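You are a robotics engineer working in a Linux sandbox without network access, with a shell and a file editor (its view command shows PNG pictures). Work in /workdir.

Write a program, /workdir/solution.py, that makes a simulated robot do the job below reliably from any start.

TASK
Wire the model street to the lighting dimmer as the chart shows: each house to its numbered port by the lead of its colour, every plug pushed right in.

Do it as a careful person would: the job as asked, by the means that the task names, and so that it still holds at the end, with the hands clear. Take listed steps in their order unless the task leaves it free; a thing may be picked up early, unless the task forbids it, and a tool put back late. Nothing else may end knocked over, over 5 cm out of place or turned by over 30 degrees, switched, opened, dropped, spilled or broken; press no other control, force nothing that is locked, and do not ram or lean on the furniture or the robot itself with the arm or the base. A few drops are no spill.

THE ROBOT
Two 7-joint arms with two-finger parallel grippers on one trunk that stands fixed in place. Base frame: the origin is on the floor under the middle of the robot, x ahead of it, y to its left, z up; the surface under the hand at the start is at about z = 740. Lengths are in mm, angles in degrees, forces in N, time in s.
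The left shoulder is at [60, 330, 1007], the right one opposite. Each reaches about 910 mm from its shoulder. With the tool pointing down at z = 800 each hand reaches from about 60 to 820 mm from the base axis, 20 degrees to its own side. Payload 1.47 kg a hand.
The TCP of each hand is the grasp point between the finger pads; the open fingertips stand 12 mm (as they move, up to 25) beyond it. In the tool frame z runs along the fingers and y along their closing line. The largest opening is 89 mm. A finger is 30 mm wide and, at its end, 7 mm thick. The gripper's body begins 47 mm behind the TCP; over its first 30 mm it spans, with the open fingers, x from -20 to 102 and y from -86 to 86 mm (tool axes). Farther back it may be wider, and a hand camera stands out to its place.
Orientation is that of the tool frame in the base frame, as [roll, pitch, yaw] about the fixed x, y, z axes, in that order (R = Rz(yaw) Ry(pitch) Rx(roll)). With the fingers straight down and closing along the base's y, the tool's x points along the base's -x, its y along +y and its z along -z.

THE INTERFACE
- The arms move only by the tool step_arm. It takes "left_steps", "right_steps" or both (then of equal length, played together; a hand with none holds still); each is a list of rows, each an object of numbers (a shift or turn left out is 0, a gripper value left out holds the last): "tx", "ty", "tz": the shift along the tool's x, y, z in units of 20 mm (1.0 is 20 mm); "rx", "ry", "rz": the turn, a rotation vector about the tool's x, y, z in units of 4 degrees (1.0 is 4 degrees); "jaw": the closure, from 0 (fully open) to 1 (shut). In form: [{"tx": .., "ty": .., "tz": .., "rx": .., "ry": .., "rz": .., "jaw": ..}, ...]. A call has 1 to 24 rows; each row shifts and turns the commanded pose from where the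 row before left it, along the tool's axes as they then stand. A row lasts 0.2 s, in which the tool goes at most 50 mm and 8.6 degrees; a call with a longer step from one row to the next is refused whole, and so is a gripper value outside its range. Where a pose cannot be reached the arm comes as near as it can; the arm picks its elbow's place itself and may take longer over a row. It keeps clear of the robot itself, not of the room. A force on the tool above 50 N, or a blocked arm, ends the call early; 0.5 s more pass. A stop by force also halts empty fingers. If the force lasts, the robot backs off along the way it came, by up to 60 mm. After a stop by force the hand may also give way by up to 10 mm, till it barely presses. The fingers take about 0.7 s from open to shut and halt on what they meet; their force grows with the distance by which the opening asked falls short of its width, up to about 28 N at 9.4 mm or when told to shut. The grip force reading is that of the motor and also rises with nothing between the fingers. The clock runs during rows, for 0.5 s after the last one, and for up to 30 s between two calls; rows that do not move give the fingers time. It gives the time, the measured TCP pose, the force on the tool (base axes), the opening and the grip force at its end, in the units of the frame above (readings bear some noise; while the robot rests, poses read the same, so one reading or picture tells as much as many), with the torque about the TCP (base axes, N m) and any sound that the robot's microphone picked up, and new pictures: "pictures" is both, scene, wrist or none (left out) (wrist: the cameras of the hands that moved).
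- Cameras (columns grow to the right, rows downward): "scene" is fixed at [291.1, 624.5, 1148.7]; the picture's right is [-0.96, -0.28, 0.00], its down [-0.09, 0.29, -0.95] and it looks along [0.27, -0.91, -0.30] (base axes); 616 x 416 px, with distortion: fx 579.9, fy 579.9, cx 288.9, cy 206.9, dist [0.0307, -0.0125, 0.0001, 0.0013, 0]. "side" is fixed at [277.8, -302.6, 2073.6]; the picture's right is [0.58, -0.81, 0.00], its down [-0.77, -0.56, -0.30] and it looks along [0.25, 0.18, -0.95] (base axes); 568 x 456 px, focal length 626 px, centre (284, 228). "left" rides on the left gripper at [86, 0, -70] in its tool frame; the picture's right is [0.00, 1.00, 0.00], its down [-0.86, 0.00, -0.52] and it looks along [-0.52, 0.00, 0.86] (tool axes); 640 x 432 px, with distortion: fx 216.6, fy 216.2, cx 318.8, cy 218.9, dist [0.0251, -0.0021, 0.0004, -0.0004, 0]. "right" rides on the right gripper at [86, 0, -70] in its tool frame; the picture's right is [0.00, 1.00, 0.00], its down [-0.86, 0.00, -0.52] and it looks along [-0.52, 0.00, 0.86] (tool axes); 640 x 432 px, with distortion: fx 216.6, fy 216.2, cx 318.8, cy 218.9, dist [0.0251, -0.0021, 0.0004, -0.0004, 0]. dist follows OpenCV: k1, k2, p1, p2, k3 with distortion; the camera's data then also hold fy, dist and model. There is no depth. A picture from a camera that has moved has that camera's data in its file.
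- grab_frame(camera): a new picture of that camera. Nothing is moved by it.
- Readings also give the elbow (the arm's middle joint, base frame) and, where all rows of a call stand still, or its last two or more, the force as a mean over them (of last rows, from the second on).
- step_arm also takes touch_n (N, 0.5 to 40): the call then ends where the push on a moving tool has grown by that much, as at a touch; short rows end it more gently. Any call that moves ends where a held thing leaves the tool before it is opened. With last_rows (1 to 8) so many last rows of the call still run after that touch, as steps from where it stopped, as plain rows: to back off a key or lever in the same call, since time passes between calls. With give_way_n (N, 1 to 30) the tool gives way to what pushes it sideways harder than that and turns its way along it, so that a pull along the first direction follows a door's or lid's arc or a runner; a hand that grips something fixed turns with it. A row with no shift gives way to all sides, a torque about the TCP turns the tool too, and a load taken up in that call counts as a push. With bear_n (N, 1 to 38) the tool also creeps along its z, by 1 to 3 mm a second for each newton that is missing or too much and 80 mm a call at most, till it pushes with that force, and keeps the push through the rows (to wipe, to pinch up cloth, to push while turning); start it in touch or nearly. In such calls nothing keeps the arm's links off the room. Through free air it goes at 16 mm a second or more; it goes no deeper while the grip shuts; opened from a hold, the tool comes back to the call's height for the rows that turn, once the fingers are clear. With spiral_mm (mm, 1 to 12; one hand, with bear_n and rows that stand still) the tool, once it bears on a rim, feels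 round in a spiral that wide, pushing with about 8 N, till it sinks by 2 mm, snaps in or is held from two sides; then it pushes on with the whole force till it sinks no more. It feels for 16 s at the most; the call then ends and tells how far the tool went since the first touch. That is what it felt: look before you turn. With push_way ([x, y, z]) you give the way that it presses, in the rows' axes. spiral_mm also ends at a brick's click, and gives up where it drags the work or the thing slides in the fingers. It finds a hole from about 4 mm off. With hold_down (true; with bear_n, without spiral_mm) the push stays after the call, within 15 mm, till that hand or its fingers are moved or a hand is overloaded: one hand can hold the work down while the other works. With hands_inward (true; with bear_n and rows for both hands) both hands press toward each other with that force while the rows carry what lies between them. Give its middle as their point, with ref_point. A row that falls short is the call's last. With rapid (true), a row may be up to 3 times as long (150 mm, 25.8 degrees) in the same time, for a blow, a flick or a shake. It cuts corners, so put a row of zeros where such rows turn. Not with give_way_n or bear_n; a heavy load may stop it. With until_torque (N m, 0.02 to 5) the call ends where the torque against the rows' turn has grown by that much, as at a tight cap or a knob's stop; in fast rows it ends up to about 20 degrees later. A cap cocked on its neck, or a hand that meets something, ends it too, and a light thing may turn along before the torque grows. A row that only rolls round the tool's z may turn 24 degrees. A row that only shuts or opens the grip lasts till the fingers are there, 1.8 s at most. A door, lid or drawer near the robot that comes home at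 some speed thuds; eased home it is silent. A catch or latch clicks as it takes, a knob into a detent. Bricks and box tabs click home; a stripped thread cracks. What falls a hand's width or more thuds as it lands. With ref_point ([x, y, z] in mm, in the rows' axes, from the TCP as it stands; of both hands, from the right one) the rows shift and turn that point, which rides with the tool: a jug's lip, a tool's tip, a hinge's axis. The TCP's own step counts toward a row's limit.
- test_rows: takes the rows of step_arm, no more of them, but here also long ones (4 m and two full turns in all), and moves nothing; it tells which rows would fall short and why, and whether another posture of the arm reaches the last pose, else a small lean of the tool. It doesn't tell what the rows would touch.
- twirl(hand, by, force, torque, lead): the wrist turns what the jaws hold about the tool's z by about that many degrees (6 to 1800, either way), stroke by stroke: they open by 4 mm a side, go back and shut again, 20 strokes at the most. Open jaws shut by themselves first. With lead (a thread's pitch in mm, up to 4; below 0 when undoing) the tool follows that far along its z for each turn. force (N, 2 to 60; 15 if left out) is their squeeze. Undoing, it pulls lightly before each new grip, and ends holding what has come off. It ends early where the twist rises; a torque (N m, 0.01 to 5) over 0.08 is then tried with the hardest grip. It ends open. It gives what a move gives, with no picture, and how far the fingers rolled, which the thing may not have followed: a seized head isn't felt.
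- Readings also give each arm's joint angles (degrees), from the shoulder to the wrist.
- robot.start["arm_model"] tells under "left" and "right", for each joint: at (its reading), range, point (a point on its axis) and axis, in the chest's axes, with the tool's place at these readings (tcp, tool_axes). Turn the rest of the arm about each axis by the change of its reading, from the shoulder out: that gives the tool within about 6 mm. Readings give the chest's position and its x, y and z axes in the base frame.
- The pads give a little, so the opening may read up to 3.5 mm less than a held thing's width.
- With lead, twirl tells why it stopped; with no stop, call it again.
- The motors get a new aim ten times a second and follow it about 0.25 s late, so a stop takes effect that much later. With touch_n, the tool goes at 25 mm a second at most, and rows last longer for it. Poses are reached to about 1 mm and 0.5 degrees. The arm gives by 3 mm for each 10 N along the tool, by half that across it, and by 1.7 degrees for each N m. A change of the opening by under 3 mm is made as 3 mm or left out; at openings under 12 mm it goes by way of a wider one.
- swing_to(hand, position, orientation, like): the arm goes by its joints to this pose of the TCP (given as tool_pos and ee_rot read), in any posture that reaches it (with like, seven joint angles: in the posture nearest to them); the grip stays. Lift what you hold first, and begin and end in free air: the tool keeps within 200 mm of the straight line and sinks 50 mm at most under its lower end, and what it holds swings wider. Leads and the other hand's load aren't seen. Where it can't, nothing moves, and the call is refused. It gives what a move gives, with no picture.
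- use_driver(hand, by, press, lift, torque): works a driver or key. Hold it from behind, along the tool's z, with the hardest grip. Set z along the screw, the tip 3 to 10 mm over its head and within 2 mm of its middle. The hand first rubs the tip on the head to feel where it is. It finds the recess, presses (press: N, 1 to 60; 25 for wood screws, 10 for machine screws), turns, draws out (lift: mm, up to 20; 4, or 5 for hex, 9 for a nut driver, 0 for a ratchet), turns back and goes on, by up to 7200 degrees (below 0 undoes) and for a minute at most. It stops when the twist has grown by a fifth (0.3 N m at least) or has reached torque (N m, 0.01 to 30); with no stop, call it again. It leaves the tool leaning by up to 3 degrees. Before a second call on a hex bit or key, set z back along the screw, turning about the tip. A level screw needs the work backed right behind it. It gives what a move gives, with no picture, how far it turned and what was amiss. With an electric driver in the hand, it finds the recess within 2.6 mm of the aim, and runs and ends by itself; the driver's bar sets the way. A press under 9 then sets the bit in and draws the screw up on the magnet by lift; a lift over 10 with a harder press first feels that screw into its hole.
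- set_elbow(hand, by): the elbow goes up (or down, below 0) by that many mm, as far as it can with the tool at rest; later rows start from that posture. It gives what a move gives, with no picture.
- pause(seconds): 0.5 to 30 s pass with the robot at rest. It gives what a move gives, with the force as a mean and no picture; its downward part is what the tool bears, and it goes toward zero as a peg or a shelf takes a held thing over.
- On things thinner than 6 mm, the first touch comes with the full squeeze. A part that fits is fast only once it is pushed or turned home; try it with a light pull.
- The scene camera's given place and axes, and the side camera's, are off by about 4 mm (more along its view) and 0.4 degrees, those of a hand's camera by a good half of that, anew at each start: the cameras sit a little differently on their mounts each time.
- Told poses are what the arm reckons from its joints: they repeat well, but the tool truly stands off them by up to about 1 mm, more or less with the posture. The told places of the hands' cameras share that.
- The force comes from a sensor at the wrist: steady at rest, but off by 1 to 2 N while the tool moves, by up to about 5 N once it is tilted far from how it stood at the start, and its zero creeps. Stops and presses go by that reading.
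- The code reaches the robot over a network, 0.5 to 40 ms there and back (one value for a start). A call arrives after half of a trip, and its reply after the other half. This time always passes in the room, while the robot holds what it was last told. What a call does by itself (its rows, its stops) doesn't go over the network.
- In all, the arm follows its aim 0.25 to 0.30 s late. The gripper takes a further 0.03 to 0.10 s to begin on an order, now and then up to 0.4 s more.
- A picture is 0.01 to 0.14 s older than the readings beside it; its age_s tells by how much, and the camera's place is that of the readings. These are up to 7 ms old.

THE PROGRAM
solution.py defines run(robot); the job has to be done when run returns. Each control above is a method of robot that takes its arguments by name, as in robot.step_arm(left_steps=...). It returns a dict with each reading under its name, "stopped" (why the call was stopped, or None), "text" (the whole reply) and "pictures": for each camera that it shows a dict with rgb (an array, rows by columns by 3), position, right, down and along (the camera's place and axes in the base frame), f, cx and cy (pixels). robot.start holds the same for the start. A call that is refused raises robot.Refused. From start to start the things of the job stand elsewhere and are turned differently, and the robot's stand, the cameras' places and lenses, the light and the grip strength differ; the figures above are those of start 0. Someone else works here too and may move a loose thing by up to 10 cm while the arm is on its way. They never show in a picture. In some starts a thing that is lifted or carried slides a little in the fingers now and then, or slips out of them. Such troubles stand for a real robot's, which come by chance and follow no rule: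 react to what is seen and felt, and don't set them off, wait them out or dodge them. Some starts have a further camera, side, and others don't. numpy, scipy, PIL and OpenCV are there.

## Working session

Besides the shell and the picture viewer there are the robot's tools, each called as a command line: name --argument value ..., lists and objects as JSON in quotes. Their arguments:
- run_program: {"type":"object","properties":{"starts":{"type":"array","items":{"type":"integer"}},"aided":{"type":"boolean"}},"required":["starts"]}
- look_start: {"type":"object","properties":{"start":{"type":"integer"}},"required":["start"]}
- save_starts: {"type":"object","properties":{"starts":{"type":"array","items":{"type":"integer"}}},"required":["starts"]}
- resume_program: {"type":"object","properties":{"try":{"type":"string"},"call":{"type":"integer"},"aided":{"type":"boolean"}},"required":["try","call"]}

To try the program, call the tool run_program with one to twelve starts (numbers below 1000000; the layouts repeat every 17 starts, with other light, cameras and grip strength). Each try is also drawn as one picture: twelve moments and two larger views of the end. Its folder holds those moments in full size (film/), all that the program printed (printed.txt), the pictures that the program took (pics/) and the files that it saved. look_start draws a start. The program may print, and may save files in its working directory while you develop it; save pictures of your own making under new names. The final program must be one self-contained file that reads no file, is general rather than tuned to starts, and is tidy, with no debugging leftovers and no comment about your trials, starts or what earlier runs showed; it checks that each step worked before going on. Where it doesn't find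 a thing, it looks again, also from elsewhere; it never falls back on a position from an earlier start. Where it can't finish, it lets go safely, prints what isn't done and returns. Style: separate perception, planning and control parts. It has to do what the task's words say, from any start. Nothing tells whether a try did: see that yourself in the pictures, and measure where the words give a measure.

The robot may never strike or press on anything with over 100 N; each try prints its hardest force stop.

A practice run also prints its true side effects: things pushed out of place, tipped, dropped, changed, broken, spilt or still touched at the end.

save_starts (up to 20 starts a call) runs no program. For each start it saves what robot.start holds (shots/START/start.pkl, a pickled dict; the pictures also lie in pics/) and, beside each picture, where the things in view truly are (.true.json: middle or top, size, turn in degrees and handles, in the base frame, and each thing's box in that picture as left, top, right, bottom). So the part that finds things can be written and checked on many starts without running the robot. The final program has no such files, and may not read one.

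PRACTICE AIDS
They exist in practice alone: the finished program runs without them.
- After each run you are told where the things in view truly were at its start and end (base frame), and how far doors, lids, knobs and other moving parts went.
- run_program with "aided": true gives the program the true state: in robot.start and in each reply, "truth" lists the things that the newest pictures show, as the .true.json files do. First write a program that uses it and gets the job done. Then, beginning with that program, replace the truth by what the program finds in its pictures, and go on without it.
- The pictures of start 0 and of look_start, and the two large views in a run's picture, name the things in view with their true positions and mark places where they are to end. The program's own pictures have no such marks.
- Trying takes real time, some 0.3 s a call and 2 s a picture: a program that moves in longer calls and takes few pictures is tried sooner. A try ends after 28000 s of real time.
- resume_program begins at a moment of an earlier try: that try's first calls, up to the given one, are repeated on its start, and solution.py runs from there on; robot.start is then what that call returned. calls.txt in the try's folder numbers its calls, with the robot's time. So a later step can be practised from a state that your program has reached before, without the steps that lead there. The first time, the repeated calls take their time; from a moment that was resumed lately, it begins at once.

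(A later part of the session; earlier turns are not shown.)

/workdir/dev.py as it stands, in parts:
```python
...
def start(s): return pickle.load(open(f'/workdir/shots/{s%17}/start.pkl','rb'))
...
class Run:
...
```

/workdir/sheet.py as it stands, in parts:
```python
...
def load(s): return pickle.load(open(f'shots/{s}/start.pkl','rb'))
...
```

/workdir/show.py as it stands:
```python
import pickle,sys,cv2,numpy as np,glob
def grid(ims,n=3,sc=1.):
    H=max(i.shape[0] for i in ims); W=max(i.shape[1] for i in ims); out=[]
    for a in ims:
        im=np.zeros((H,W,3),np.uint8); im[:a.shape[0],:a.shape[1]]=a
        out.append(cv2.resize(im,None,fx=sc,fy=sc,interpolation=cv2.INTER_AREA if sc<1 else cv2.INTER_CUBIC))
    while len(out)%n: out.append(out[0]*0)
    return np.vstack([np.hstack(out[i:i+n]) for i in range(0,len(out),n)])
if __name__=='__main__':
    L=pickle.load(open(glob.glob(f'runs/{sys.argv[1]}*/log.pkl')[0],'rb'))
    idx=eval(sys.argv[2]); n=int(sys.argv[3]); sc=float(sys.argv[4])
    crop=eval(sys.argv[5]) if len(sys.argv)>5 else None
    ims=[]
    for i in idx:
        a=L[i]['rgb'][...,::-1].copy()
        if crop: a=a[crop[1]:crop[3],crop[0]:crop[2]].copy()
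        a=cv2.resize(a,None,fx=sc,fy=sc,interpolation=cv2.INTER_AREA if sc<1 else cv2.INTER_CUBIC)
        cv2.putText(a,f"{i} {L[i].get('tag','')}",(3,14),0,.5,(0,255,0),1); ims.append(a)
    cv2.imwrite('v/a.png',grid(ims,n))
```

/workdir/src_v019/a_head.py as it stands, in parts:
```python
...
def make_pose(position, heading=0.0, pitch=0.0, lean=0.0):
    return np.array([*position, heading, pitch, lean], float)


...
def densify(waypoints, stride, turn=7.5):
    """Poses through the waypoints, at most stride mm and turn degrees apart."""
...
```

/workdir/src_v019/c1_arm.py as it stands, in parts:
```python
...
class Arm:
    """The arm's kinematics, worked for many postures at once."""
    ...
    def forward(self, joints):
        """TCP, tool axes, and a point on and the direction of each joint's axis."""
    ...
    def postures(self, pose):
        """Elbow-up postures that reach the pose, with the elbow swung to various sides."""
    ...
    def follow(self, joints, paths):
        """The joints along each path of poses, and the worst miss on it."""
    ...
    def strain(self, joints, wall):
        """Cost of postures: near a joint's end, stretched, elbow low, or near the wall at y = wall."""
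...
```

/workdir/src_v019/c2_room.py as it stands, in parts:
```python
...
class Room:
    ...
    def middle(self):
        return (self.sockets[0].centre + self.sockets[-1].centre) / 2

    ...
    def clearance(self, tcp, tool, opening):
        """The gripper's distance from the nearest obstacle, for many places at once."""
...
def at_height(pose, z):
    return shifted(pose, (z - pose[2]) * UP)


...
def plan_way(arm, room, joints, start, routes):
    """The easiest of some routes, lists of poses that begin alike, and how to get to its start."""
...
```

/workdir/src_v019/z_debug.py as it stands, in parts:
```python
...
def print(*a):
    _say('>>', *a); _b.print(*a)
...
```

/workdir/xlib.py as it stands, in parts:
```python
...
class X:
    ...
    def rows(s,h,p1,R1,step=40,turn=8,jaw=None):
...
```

```bash
cd /workdir && python3 - <<'E'
import re,glob
for f in sorted(glob.glob('runs/022_start*/trace.txt')):
    if f.split('/')[1][-2:] not in ('36','45','47','48','50'): continue
    cur=[]; print(f)
    for l in open(f):
        m=re.match(r'\s+\. (find_hole|step|handle) [\d.]+ \[([\d.]+), ([-\d.]+).*F \[(-?\d+)',l)
        if m and (m[1]!='handle' or cur):
            cur.append(f"{'*' if 'snap' in l else ''}{'S' if 'SANK' in l or 'sank' in l else ''}{float(m[2])%100:.1f}:{-int(m[4])}")
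            if m[1]=='handle': print('  ',m[3],' '.join(cur)); cur=[]
E
```

```text
runs/022_start36/trace.txt
   -54.4 39.2:-2 *S46.8:0 46.7:4 46.6:3 47.8:0
   -195.8 42.7:4 43.9:6 45.1:8 45.8:11 *48.7:10 49.6:15 49.2:2 49.3:0
   -339.2 39.3:0 39.5:5 41.9:4 43.1:6 43.6:10 44.7:14 45.5:18 *48.7:12 49.4:16 49.1:4 49.0:3 49.1:0
   6.0 43.7:-2 43.8:2 44.2:8 44.9:11 47.3:11 *48.7:10 49.0:15 48.7:4 48.8:2 48.9:0
   63.1 40.6:-1 40.5:4 42.3:5 43.6:6 44.1:9 44.8:12 45.3:16 46.1:18 *49.7:13 50.0:16 49.7:6 49.7:4 49.8:4 49.7:2 49.9:0
   -242.4 43.7:0 43.8:5 44.6:8 45.6:10 47.0:12 *49.0:11 50.0:14 49.8:6 49.7:3 49.7:1 49.6:0
   -299.3 41.2:-3 41.2:3 42.1:5 43.5:8 44.2:11 44.7:12 45.6:17 *48.5:15 49.5:17 49.1:6 49.1:3 49.2:0
   -113.7 41.4:-1 41.2:4 41.4:8 43.7:7 44.5:10 45.0:14 45.2:16 46.3:20 46.8:22 *49.9:18 50.5:24 50.2:10 50.0:7 50.1:3 50.1:0
runs/022_start45/trace.txt
   -195.7 36.1:0 S43.3:0 43.1:5 43.7:10 45.6:9 *48.3:9 48.6:15 48.1:1 48.2:0
   6.1 40.1:-1 40.2:3 41.4:4 42.4:6 43.2:9 44.4:13 44.9:15 *48.3:12 49.1:14 49.0:5 49.0:3 49.0:0
   -53.7 39.9:0 39.5:3 40.2:7 42.5:4 43.4:7 44.3:11 44.8:13 45.4:16 *49.4:13 49.6:15 49.5:7 49.3:3 49.4:0
   -339.7 42.0:-4 42.0:0 42.1:4 43.3:8 43.8:10 44.6:12 46.8:13 *48.4:13 48.9:17 48.7:7 48.7:3 48.7:0
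   66.4 35.8:1 *S47.9:1 47.8:4 47.7:3 49.1:0
   -242.4 42.2:0 42.4:4 43.3:8 44.4:10 45.6:12 *47.7:12 48.9:15 48.7:4 48.7:1
   -113.9 43.1:-2 43.2:2 43.7:6 44.2:8 44.8:9 45.7:12 46.5:15 *50.3:11 50.3:15 50.2:5 50.0:5 50.1:2 50.2:0
   -295.1 40.2:-2 40.3:3 42.0:5 42.8:8 43.7:12 44.5:16 *47.9:13 48.6:19 48.2:4 48.2:2 49.1:1
runs/022_start47/trace.txt
   -52.9 39.5:-1 39.5:3 39.7:7 42.3:4 43.0:8 43.7:12 44.1:15 45.0:18 *48.9:13 48.9:18 48.7:8 48.6:2 48.6:0
   -338.6 36.8:0 S46.0:2 45.8:6 47.6:8 *49.2:7 49.3:12 49.1:2 50.0:-1
   6.9 40.6:-1 40.7:4 40.9:7 43.4:5 44.1:8 44.9:11 45.3:14 46.1:18 46.6:22 *49.8:16 50.2:20 50.0:7 50.0:5 50.0:2 50.1:0
   -199.1 39.0:-3 39.1:3 39.6:8 41.2:10 *43.0:9 43.9:12 43.5:1 45.2:0
   62.2 41.7:-3 41.8:3 42.4:5 43.4:7 44.0:10 45.0:12 45.9:13 *48.5:14 49.1:15 48.9:5 48.9:3 48.9:0 50.4:0
   -240.5 39.9:-3 44.4:5 44.5:10 44.6:17 45.1:19 47.6:17 *49.2:19 49.2:25 49.1:9 49.0:3 49.1:3 49.1:2 50.7:0
   -295.3 41.5:-4 41.6:2 42.8:4 43.9:7 44.6:12 45.1:15 45.4:16 *48.6:14 49.9:18 49.6:5 49.4:2 49.5:0
   -113.2 36.3:0 *S48.1:1 47.9:5 47.9:0 47.9:0
runs/022_start48/trace.txt
   -55.7 33.8:1 S41.9:0 41.5:5 41.8:10 42.5:12 42.8:15 43.7:16 45.6:15 *47.6:17 47.7:21 47.5:11 47.2:3 47.3:4 47.4:2 48.4:0
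   -197.5 43.4:1 43.8:5 45.0:9 45.9:13 48.2:10 *49.8:12 49.8:18 49.5:4 49.4:3 49.5:0
   4.9 44.1:-1 44.2:5 44.5:7 45.5:10 46.5:12 48.4:12 *50.1:12 50.1:15 49.8:4 49.9:5 49.9:2 50.0:0
   -340.7 37.0:0 *S47.9:-1 47.9:5 47.8:0 47.8:0
   61.6 41.8:-4 42.0:0 42.2:4 43.1:7 43.3:10 43.7:12 44.7:13 46.7:13 *48.4:13 48.9:18 48.7:7 48.7:4 48.7:3 48.7:2 48.8:0
   -244.7 41.9:-1 42.1:5 42.8:7 43.7:10 45.9:11 *47.9:10 48.0:14 47.8:3 50.3:0
   -297.3 42.0:-3 42.1:1 44.2:6 45.2:10 46.0:14 46.4:17 *49.7:13 50.7:18 50.4:3 50.3:-1 50.4:0
   -118.3 42.1:-4 42.3:2 43.6:6 45.0:10 45.5:12 47.3:13 *49.8:13 49.9:19 49.7:5 49.6:0 49.7:0
runs/022_start50/trace.txt
   -53.9 36.0:0 S43.8:0 43.6:5 43.6:9 44.2:13 44.4:15 45.2:19 *48.4:14 49.2:16 48.9:8 48.8:3 48.9:0
   -196.2 40.6:-2 40.7:5 42.5:5 43.9:6 44.7:12 45.4:15 46.0:19 *49.0:16 50.3:20 50.1:5 50.1:3 50.0:-2 50.1:0
   5.6 38.4:0 *S48.5:1 48.4:5 48.3:4 48.2:-2 47.5:0
   -339.7 40.7:-1 S45.1:0 45.1:8 45.3:11 45.2:14 45.6:17 46.2:19 48.0:19 *50.2:18 50.5:24 50.4:12 50.1:4 50.1:3 50.2:0
   -299.8 39.9:-1 39.8:5 40.4:7 43.3:6 43.8:10 44.4:12 44.9:16 45.7:20 *49.6:15 49.6:19 49.4:10 49.3:2 49.4:0
   -113.9 40.6:-2 40.6:4 41.9:4 43.6:7 44.3:9 45.0:12 45.6:15 46.1:18 *50.1:14 50.2:19 50.0:6 49.8:3 49.9:0
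   62.6 37.7:0 *S49.1:0 48.8:4 48.6:3 49.0:0
   -242.8 40.9:-2 41.0:2 43.2:5 44.1:9 44.8:12 45.6:14 46.0:17 *48.9:16 50.4:17 50.0:6 50.0:3 50.1:0
```

```bash
cd /workdir && cat src/c1_arm.py; sed -n 36,56p runs/022_start45/trace.txt | cut -c1-190; cat e12.py
```

```text
# ======================================================================================
# Planning
# ======================================================================================

def lack(value, wanted, scale):
    """A cost that grows as a value falls short of what is wanted."""
    return (np.maximum(0, wanted - value) / scale) ** 2


class Arm:
    """The arm's kinematics, worked for many postures at once."""

    LEVER = 300.0  # mm that weigh as much as one radian

    def __init__(self, start, hand):
        model = start["arm_model"][hand]
        origin, chest = np.array(start["chest position"]), np.array(start["chest axes"])
        self.zero = np.array(model["at"])
        self.limits = np.array(model["range"])
        self.points = np.array(model["point"]) @ chest + origin
        self.axes = unit(np.array(model["axis"]) @ chest)
        self.tcp = np.array(model["tcp"]) @ chest + origin
        self.tool = (np.array(model["tool_axes"]) @ chest).T

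    def forward(self, joints):
        """TCP, tool axes, and a point on and the direction of each joint's axis."""
        count = len(joints)
        vectors = np.radians(joints - self.zero)[..., None] * self.axes
        turns = Rotation.from_rotvec(vectors.reshape(-1, 3)).as_matrix().reshape(count, 7, 3, 3)
        turn, shift = np.tile(np.eye(3), (count, 1, 1)), np.zeros((count, 3))
        points, axes = np.empty((2, count, 7, 3))
        for j in range(7):
            points[:, j] = turn @ self.points[j] + shift
            axes[:, j] = turn @ self.axes[j]
            turn = turn @ turns[:, j]
            shift = points[:, j] - turn @ self.points[j]
        return turn @ self.tcp + shift, turn @ self.tool, points, axes

    def converge(self, joints, poses, rounds):
        """Least-motion steps toward the poses, as the robot takes them. Also gives the misses."""
        wanted = orientation(poses)
        for _ in range(rounds):
            tcp, tool, points, axes = self.forward(joints)
            twist = Rotation.from_matrix(wanted @ tool.transpose(0, 2, 1)).as_rotvec()
            error = np.hstack([(poses[..., :3] - tcp) / self.LEVER, twist])
            jacobian = np.dstack([np.cross(axes, tcp[:, None] - points) / self.LEVER, axes])
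            gram = jacobian.transpose(0, 2, 1) @ jacobian + 1e-4 * np.eye(6)
            step = np.degrees(jacobian @ np.linalg.solve(gram, error[..., None]))[..., 0]
            joints = joints + step / np.maximum(1, np.abs(step).max(1, keepdims=True) / 25)
        return joints, np.linalg.norm(error, axis=1) * self.LEVER

    def postures(self, pose):
        """Elbow-up postures that reach the pose, with the elbow swung to various sides."""
        seeds = np.array([[-side * 0.6, 30, side, 100, -side * 0.3, 60, roll]
                          for side in range(-120, 121, 12) for roll in (-90, 90)], float)
        joints, miss = self.converge(seeds, np.tile(pose, (len(seeds), 1)), 30)
        joints = wrap(joints[miss < 1])
        _, distinct = np.unique(np.round(joints / 8), axis=0, return_index=True)
        return joints[distinct]

    def follow(self, joints, paths):
        """The joints along each path of poses, and the worst miss on it."""
        track, worst = [], np.zeros(len(joints))
        for step in range(paths.shape[1]):
            joints, miss = self.converge(joints, paths[:, step], 3)
            track.append(joints)
            worst = np.maximum(worst, miss)
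        return np.stack(track, 1), worst

    def strain(self, joints, wall):
        """Cost of postures: near a joint's end, stretched, elbow low, or near the wall at y = wall."""
        flat = joints.reshape(-1, 7)
        _, _, points, axes = self.forward(flat)
        ys, hinge = points[..., 1], axes[:, 3, 1]
        elbow_housing = ys[:, 3] - 122 * hinge - 50 * np.sqrt(np.maximum(0, 1 - hinge ** 2))
        room = np.min([elbow_housing, ys[:, 2] - 60, ys[:, 3] - 60, ys[:, 5] - 100], 0) - wall
        margin = np.minimum(flat - self.limits[:, 0], self.limits[:, 1] - flat).min(1)
        cost = lack(margin, 16, 6) + lack(room, 40, 20) + 100 * ((margin < 4) | (room < 10))
        cost += lack(points[:, 3, 2], 1130, 50) + lack(flat[:, 3], 60, 15) + lack(flat[:, 5], 25, 10)
        cost += lack(-np.abs(flat[:, 0]), -80, 20) + (flat[:, 4] / 90) ** 2
        return cost.reshape(joints.shape[:-1])
   . handle 72.2 [548.2, -195.7, 797.0, -0.2, 0.5, 0.2] F [0, 0, 0] g 0.1 op 18.2 q [82, 66, -81, 115, 71, 72, 152]  
   . rise 77.5 [503.1, -195.6, 901.3, -0.2, 0.9, -0.1] F [0, 0, 0] g 0.1 op 18.2 q [95, 60, -98, 120, 60, 80, 155]  
   SWING travel 84.4 [440.9, -139.3, 949.7, 0.2, -0.0, -0.1] F [0, 0, 0] g 0.1 op 18.2 q [2, -8, 24, 128, 4, 60, -156]  
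   pic 7 survey
# choose_plug [yellow[491.3, -212.1, 746.0] h29 q0.62, G[462.5, -228.2, 764.7, 31.4, 0.0, 0.0] o13 w7 touch loose e0 c7.2]
   SWING go_to_plug 94.6 [518.4, -194.0, 944.6, 31.2, 0.1, 0.1] F [0, 0, 0] g 0.1 op 18.2 q [70, 5, -54, 117, 5, 60, 162]  
   . go_to_plug 96.2 [519.1, -194.7, 835.2, 31.7, -0.2, 0.1] F [0, 0, 0] g 0.1 op 18.2 q [66, 20, -51, 124, 21, 46, 149]  
   pic 8 look_closely
# approach [yellow[492.7, -211.4, 746.0] h32 q0.62, G[454.5, -235.2, 764.5, 31.9, 0.0, 0.0] o10 w4 touch loose e-20 c8.0, [yellow->[569.0, 6.3, 773.4], 0, 328.37]]
   . grip 98.6 [454.3, -234.4, 780.7, 31.7, -0.0, -0.3] F [0, 0, 0] g 0.1 op 9.9 q [67, 14, -52, 142, 21, 31, 146]  
   . grip 101.1 [454.8, -234.4, 765.2, 32.2, -0.1, 0.1] F [0, 0, 0] g 0.1 op 9.9 q [64, 17, -47, 141, 26, 30, 142] TOUCH 
   . grip 102.5 [455.8, -234.9, 765.2, 32.2, -0.1, 0.1] F [0, 0, 0] g 27.3 op 2.3 q [63, 18, -47, 141, 27, 30, 142]  
# grip True
# free_spot [-18, 12, 0]
   . slide 106.5 [419.7, -234.0, 770.4, 32.2, -0.1, 0.1] F [0, 0, 0] g 28.1 op 2.3 q [71, 10, -53, 149, 18, 27, 150]  
   . handle 107.4 [419.7, -234.0, 770.4, 32.2, -0.1, 0.1] F [0, 0, 0] g 0.1 op 18.5 q [71, 10, -53, 149, 18, 27, 150]  
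   . rise 112.3 [418.6, -231.5, 847.4, 33.2, -0.7, -0.8] F [0, 0, 0] g 0.1 op 18.5 q [68, -11, -52, 146, -15, 42, 174]  the arm was blocked (forearm on something outside); the com ['the righ
   . rise 115.3 [443.4, -207.3, 809.9, 32.1, -0.1, -0.4] F [0, 0, 0] g 0.0 op 24.4 q [71, 6, -52, 142, 7, 34, 160]  ['hardest press of base, trunk or arm so far: 71 N']
   . rise 119.5 [443.4, -207.7, 900.6, 32.1, -0.2, -0.0] F [0, 0, 0] g 0.0 op 24.4 q [71, -13, -52, 137, -13, 52, 176]  ['hardest press of base, trunk or arm so far: 71 N']
   SWING travel 126.8 [440.8, -139.2, 949.6, 0.2, -0.0, -0.1] F [0, 0, 0] g 0.0 op 24.4 q [2, -8, 24, 128, 4, 60, -156]  ['hardest press of base, trunk or arm so far: 71 N']
   pic 9 survey
from dev import *
import sys
rng=np.random.default_rng(0)
for st in (10,7):
    R=Run('015',st); S=start(st); arm=Arm(S,'right'); room=R.room
    for si in (7,6,5,4):
        sock=room.sockets[si]; out=[]
        for h in range(-180,180,20):
            c=np.array([sock.centre[0]-rng.uniform(60,220),rng.uniform(-300,0),746.])
            g=Grasp(make_pose(c-8*direction(h)+19*UP,h),24,12,0,True)
            p0=make_pose(room.middle*[1,1,0]+[-128,0,950]); q0=arm.postures(p0); q0=q0[arm.strain(q0,room.wall).argmin()]
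            opts=list(plugging_options(g,sock,room)); ways=plan_way(arm,room,q0,p0,[o[2] for o in opts])
            w=min(ways,key=lambda w:w.cost+opts[w.route][3]); lean,turn,route,_=opts[w.route]
            if w.posture is None:
                q=arm.follow(q0[None],np.linspace(make_pose(p0[:3],route[0][3]-w.turn),route[0],16)[None])[0][:,-1]
            else: q=w.posture[None]
            tr=arm.follow(q,densify(route,20,5)[None])[0][0]
            m=np.minimum(tr-arm.limits[:,0],arm.limits[:,1]-tr).min()
            M=np.minimum(tr-arm.limits[:,0],arm.limits[:,1]-tr); i,j=np.unravel_index(M.argmin(),M.shape); out.append(f'{turn:.0f}/{lean}/m{m:.0f}/c{w.cost:.0f}'+(f'(j{j+1}@{i}of{len(M)})' if m<8 else ''))
        print(st,sock.centre.round(),' '.join(out))
```

```bash
cd /workdir && cat dev.py | head -40; cat > e14.py <<'E'
from dev import *
import re,glob
S=start(11); arm=Arm(S,'right'); print(arm.limits.T)
q=np.array([[71,10,-53,149,18,27,150.]]); p=make_pose([419.7,-234,770.4],32.2)
path=densify([p,at_height(p,900)],13)
tr,_=arm.follow(q,path[None]); 
for a,b in zip(path,tr[0]): print(round(a[2]),b.round().astype(int), arm.forward(b[None])[2][0,3].round(), arm.strain(b[None],-496).round(1))
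for b in ([68,-11,-52,146,-15,42,174],[71,-13,-52,137,-13,52,176]):
    b=np.array(b,float); print(arm.forward(b[None])[2][0,[2,3,5]].round().tolist(), arm.strain(b[None],-496))
E
python3 e14.py
```

```text
import pickle,glob,cv2,numpy as np,time,sys
from show import grid
np.set_printoptions(precision=1,suppress=True,linewidth=200)
def src(*names):
    fs=sorted(glob.glob('/workdir/src/[a-y]*.py'))
    return ''.join(open(f).read() for f in fs)
exec(src())
def log(run,s=''): return pickle.load(open(glob.glob(f'/workdir/runs/{run}_start{s}*/log.pkl' if s=='' else f'/workdir/runs/{run}_start{s}/log.pkl')[0],'rb'))
def start(s): return pickle.load(open(f'/workdir/shots/{s%17}/start.pkl','rb'))
def mkview(l,mount=CAMERA_MOUNT,white=(1,1,1)): return View(l,l['tcp'],l['tool'],l['opening'],mount,white)
def bgr(l): return np.ascontiguousarray(l['rgb'][...,::-1])
def things(l):
    T=l['truth']; return T['things'] if isinstance(T,dict) else T
class Run:
    def __init__(s,run,st):
        s.L=log(run,st); j=pickle.load(open(f'/workdir/runs/{run}_start{st}/job.pkl','rb')); s.mount,s.white=j['mount'],j['white']
        s.rows=[[Socket(c,h) for c,h in r] for r in j['rows']]; s.room=Room(j['wall'],s.rows); s.conn=j['conn']
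    def view(s,i): return mkview(s.L[i],s.mount,s.white)
    def tagged(s,*t): return [i for i,l in enumerate(s.L) if l['tag'] in t]
    def plugs(s,i):
        return [Plug(t['name'].split()[0],np.array(t['centre']),wrap(t['yaw']+90),90-t['tilt']) for t in things(s.L[i]) if 'plug' in t['name']]
    def held(s,i):
        l=s.L[i]; return min(s.plugs(i),key=lambda p:np.linalg.norm(p.centre-l['tcp']))
    def crop(s,i,box=(270,110,370,290),z=3,gain=1.0,label=''):
        im=bgr(s.L[i])[box[1]:box[3],box[0]:box[2]]; im=np.clip(cv2.resize(im,None,fx=z,fy=z,interpolation=cv2.INTER_CUBIC)*gain,0,255).astype(np.uint8)
        im=np.ascontiguousarray(im[::-1,::-1]); cv2.putText(im,f'{i} {label}',(3,14),0,.5,(255,255,255),1); return im
def sheet(ims,n,name='a'):
    ims=list(ims)+[0*ims[0]]*(-len(ims)%n); cv2.imwrite(f'/workdir/v/{name}.png',np.vstack([np.hstack(ims[i:i+n]) for i in range(0,len(ims),n)]))
[[-175. -116. -175.   -3. -175.  -95. -175.]
 [ 175.  118.  175.  181.  175.  178.  175.]]
770 [ 71  10 -53 149  18  26 150] [ 126. -268. 1291.] [0.]
783 [ 74   6 -58 149  11  28 155] [ 119. -286. 1296.] [0.]
796 [ 76   1 -61 149   3  30 161] [ 113. -309. 1299.] [0.1]
809 [ 77  -3 -63 149  -5  33 167] [ 107. -333. 1301.] [1.7]
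822 [ 76  -7 -62 148 -11  36 171] [ 102. -354. 1301.] [6.]
835 [ 74 -11 -60 147 -15  39 174] [  96. -370. 1300.] [111.3]
848 [ 72 -14 -58 146 -17  42 176] [  90. -384. 1298.] [116.7]
861 [ 71 -16 -56 145 -19  45 177] [  84. -395. 1297.] [121.8]
874 [ 70 -18 -55 144 -20  48 178] [  79. -404. 1295.] [126.5]
887 [ 69 -20 -53 143 -21  51 179] [  74. -412. 1293.] [130.8]
900 [ 69 -22 -52 142 -21  54 180] [  70. -419. 1291.] [134.5]
[[39.0, -382.0, 1295.0], [89.0, -368.0, 1301.0], [351.0, -257.0, 1095.0]] [111.]
[[39.0, -392.0, 1293.0], [88.0, -376.0, 1300.0], [375.0, -244.0, 1148.0]] [114.8]
```

```bash
cd /workdir && cat > e15.py <<'E'
from dev import *
import re,glob
for d in sorted(glob.glob(f'runs/{sys.argv[1]}_start*')):
    st=int(d.split('start')[1]); arm=Arm(start(st),'right'); wall=pickle.load(open(d+'/job.pkl','rb'))['wall']; Q=[];W=[]
    for l in open(d+'/trace.txt'):
        m=re.match(r'\s+(?:\.|SWING) (\w+) ([\d.]+) .* q (\[[^]]*\])',l)
        if m: Q.append(eval(m[3])); W.append(m[1]+'@'+m[2])
    Q=np.array(Q[3:],float); W=W[3:]; M=np.minimum(Q-arm.limits[:,0],arm.limits[:,1]-Q); _,_,P,A=arm.forward(Q); ys,h=P[...,1],A[:,3,1]
    room=np.min([ys[:,3]-122*h-50*np.sqrt(np.maximum(0,1-h**2)),ys[:,2]-60,ys[:,3]-60,ys[:,5]-100],0)-wall
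    i=M.min(1).argmin(); k=room.argmin()
    print(st,'margin',M.min(),'j',M[i].argmin()+1,W[i],'n<12:',(M.min(1)<12).sum(),'| wall',room.min().round(),W[k])
E
python3 e15.py 022; python3 e15.py 017
```

```text
34 margin 7.0 j 7 travel@764.4 n<12: 5 | wall 19.0 travel@764.4
35 margin 8.0 j 7 travel@536.3 n<12: 1 | wall 15.0 travel@536.3
36 margin 7.0 j 7 travel@562.6 n<12: 2 | wall 26.0 travel@562.6
38 margin 7.0 j 7 travel@501.5 n<12: 3 | wall 31.0 travel@501.5
40 margin 9.0 j 7 travel@569.5 n<12: 3 | wall 13.0 travel@569.5
41 margin 6.0 j 7 rise@83.8 n<12: 8 | wall 24.0 travel@499.3
43 margin 7.0 j 7 travel@546.9 n<12: 1 | wall 23.0 travel@546.9
44 margin 5.0 j 7 travel@472.6 n<12: 11 | wall 29.0 travel@618.4
45 margin -1.0 j 7 rise@119.5 n<12: 3 | wall -15.0 rise@119.5
47 margin 0.0 j 7 rise@438.5 n<12: 15 | wall 23.0 travel@509.3
48 margin 5.0 j 7 travel@606.4 n<12: 7 | wall -1.0 rise@398.8
50 margin 6.0 j 7 travel@506.4 n<12: 1 | wall 24.0 travel@506.4
18 margin 8.0 j 7 travel@498.5 n<12: 1 | wall 18.0 travel@498.5
19 margin 6.0 j 7 travel@577.7 n<12: 2 | wall 25.0 travel@577.7
20 margin 7.0 j 7 travel@487.1 n<12: 1 | wall 25.0 travel@487.1
21 margin 5.0 j 7 travel@411.6 n<12: 26 | wall 15.0 travel@543.4
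22 margin 6.0 j 7 travel@520.6 n<12: 1 | wall 19.0 grip@478.8
23 margin 6.0 j 7 travel@562.2 n<12: 1 | wall 26.0 travel@562.2
25 margin 6.0 j 7 travel@460.5 n<12: 2 | wall 25.0 travel@460.5
26 margin 7.0 j 7 travel@587.2 n<12: 2 | wall 22.0 travel@587.2
28 margin 5.0 j 7 travel@506.3 n<12: 28 | wall 10.0 step@712.0
29 margin 7.0 j 7 travel@561.7 n<12: 3 | wall 11.0 carry@271.1
31 margin 6.0 j 7 travel@618.5 n<12: 2 | wall 23.0 travel@618.5
32 margin 5.0 j 7 rise@350.9 n<12: 15 | wall 26.0 travel@500.8
```

```bash
cd /workdir && cat > e16.py <<'E'
from dev import *
for run,st in (('022',34),('022',35),('022',45),('022',38),('017',32)):
    R=Run(run,st); arm=Arm(start(st),'right'); room=R.room
    print(st,room.middle.round(),room.wall.round())
    for name,P in (('inspH',(room.rows[0][0].centre+room.rows[0][-1].centre)/2+[12,0,135]),('inspD',(room.rows[1][0].centre+room.rows[1][-1].centre)/2+[12,0,135]),('survey',room.middle*[1,1,0]+[-128,0,950]),('surv3',room.middle*[1,1,0]+[-128,-110,950])):
        out=[]
        for h,l in ((0,0),(-15,0),(-30,0),(15,0),(30,0),(0,-15),(0,15)):
            t=time.time(); q=arm.postures(make_pose(P,h,0,l)); s=arm.strain(q,room.wall); out.append(f'{h}/{l}:{s.min():.1f}')
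        print('  ',name,' '.join(out))
print(time.time()-t)
E
python3 e16.py
```

```text
34 [ 668. -142.  773.] -496.0Traceback (most recent call last):
  File "/workdir/e16.py", line 8, in <module>
    t=time.time(); q=arm.postures(make_pose(P,h,0,l)); s=arm.strain(q,room.wall); out.append(f'{h}/{l}:{s.min():.1f}')
                                                                                                        ~~~~~^^
    return umr_minimum(a, axis, None, out, keepdims, initial, where)
ValueError: zero-size array to reduction operation minimum which has no identity
```

```bash
cd /workdir && sed -i 's/s=arm.strain(q,room.wall); out.append(f.{h}\/{l}:{s.min():.1f}.)/s=arm.strain(q,room.wall) if len(q) else np.array([999]); out.append(f"{h}\/{l}:{s.min():.1f}")/' e16.py && python3 e16.py
```

```text
34 [ 668. -142.  773.] -496.0
   inspH 0/0:0.5 -15/0:0.5 -30/0:0.5 15/0:0.7 30/0:1.2 0/-15:999.0 0/15:0.0
   inspD 0/0:0.3 -15/0:0.0 -30/0:0.0 15/0:0.0 30/0:0.0 0/-15:0.1 0/15:0.3
   survey 0/0:0.0 -15/0:0.0 -30/0:0.0 15/0:0.4 30/0:0.0 0/-15:0.0 0/15:0.6
   surv3 0/0:0.3 -15/0:0.0 -30/0:0.0 15/0:0.1 30/0:0.0 0/-15:0.0 0/15:0.2
35 [ 618. -140.  773.] -494.0
   inspH 0/0:0.0 -15/0:0.0 -30/0:0.0 15/0:0.0 30/0:0.2 0/-15:0.1 0/15:0.0
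   inspD 0/0:0.2 -15/0:0.0 -30/0:0.0 15/0:0.0 30/0:0.0 0/-15:0.1 0/15:0.2
   survey 0/0:0.0 -15/0:0.0 -30/0:0.0 15/0:1.3 30/0:1.3 0/-15:0.0 0/15:1.2
   surv3 0/0:0.7 -15/0:0.0 -30/0:0.0 15/0:0.1 30/0:0.0 0/-15:0.0 0/15:0.4
45 [ 569. -139.  773.] -493.0
   inspH 0/0:0.0 -15/0:0.0 -30/0:0.0 15/0:0.0 30/0:0.2 0/-15:0.0 0/15:0.0
   inspD 0/0:0.2 -15/0:0.0 -30/0:0.0 15/0:0.0 30/0:0.0 0/-15:0.0 0/15:0.2
   survey 0/0:0.0 -15/0:0.0 -30/0:0.0 15/0:1.8 30/0:0.1 0/-15:0.0 0/15:2.1
   surv3 0/0:1.4 -15/0:0.0 -30/0:0.0 15/0:0.1 30/0:0.0 0/-15:0.0 0/15:0.2
38 [ 671. -191.  773.] -546.0
   inspH 0/0:0.0 -15/0:0.0 -30/0:0.0 15/0:0.1 30/0:0.1 0/-15:1.7 0/15:0.0
   inspD 0/0:0.2 -15/0:0.0 -30/0:0.0 15/0:0.0 30/0:0.0 0/-15:0.1 0/15:0.2
   survey 0/0:0.0 -15/0:0.0 -30/0:0.0 15/0:0.3 30/0:0.0 0/-15:0.0 0/15:0.4
   surv3 0/0:0.2 -15/0:0.0 -30/0:0.0 15/0:0.0 30/0:0.0 0/-15:0.1 0/15:0.1
32 [ 668. -240.  773.] -595.0
   inspH 0/0:0.0 -15/0:0.0 -30/0:0.0 15/0:0.2 30/0:0.0 0/-15:0.0 0/15:0.0
   inspD 0/0:0.1 -15/0:0.0 -30/0:0.0 15/0:0.0 30/0:0.0 0/-15:0.2 0/15:0.1
   survey 0/0:0.0 -15/0:0.0 -30/0:0.0 15/0:0.1 30/0:0.0 0/-15:0.0 0/15:0.2
   surv3 0/0:0.1 -15/0:0.0 -30/0:0.0 15/0:0.0 30/0:0.0 0/-15:0.1 0/15:0.1
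0.011695623397827148
```

```bash
cd /workdir && for s in 34 40; do grep "travel\|rise" runs/022_start$s/trace.txt | tail -3 | cut -c1-150; done; cat > e17.py <<'E'
from dev import *
R=Run('022',34); arm=Arm(start(34),'right'); room=R.room
import re
L=[l for l in open('runs/022_start34/trace.txt') if ' travel ' in l][-2:]
q=np.array(eval(re.search(r' q (\[[^]]*\])',L[0])[1]),float); p=np.array(eval(re.search(r'(\[[^]]*\])',L[0])[1])); p2=np.array(eval(re.search(r'(\[[^]]*\])',L[1])[1]))
w=plan_way(arm,room,q,p,[[p2]])[0]; print(w)
P=arm.postures(p2); print(np.c_[P,arm.strain(P,room.wall)][np.argsort(arm.strain(P,room.wall))[:6]])
for b in P[np.argsort(arm.strain(P,room.wall))[:3]]:
    tr=np.linspace(q,b,16); t,T=arm.forward(tr)[:2]; print(room.clearance(t,T,88.7).round(), arm.strain(tr,room.wall).round())
E
python3 e17.py
```

```text
   . rise 756.1 [602.9, -126.8, 902.5, -0.1, 1.3, 10.0] F [0, 0, 0] g 0.1 op 17.9 q [72, 47, -74, 97, 58, 74, 165]  
   SWING travel 762.8 [679.5, -25.4, 908.2, 0.3, 0.1, 0.1] F [0, 0, 0] g 0.0 op 17.9 q [6, 60, 50, 48, -42, 85, -140]  
   SWING travel 764.4 [679.2, -273.1, 907.9, -0.2, 0.2, 0.3] F [-1, 0, 1] g 0.0 op 17.9 q [-10, 34, 21, 82, -12, 66, -168]  
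   . rise 560.9 [552.6, -295.2, 901.7, -0.6, 1.1, -0.0] F [0, 0, 0] g 0.1 op 24.0 q [76, 62, -95, 114, 63, 82, 143]  
   SWING travel 567.0 [631.7, -24.2, 906.8, -0.4, -0.2, 0.1] F [0, 0, 0] g 0.1 op 24.0 q [-5, 53, 58, 69, -43, 80, -131]  
   SWING travel 569.5 [630.3, -269.9, 906.2, -0.2, -0.0, 0.0] F [0, 0, 0] g 0.0 op 24.0 q [-15, 25, 24, 97, -11, 61, -166]  
Way(route=0, cost=np.float64(5.8617544347262704), turn=np.float64(359.5), posture=array([  -9.9,   33.9,   20.3,   82. ,  -11.9,   66. , -167.7]))
[[  47.6   53.6  -68.7   79.1   49.9   79.8  159.4    0.3]
 [  48.4   55.4  -71.2   78.9   52.4   81.2  158.5    0.3]
 [  46.2   50.8  -64.5   79.5   46.    77.6  161.1    0.4]
 [  43.8   47.2  -58.7   80.    40.8   74.9  163.4    0.7]
 [  38.3   41.8  -48.    80.8   31.9   71.1  167.7    2.2]
 [  -9.9   33.9   20.3   82.   -11.9   66.  -167.7    3.2]]
[ 28.   1.  -4. -26. -27. -19. -18. -35. -37. -36. -23. -36. -35. -14.  -5.  29.] [1. 1. 0. 0. 0. 0. 0. 0. 0. 0. 0. 0. 0. 0. 0. 0.]
[ 28.   1.  -5. -25. -25. -16. -27. -36. -35. -35. -23. -33. -37. -14.  -4.  29.] [1. 1. 0. 0. 0. 0. 0. 0. 0. 0. 0. 0. 0. 0. 0. 0.]
[ 28.  -0.  -6. -19. -28. -24. -23. -41. -43. -38. -29. -33. -27. -16.  -5.  29.] [1. 1. 0. 0. 0. 0. 0. 0. 0. 0. 0. 0. 0. 0. 0. 0.]
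```

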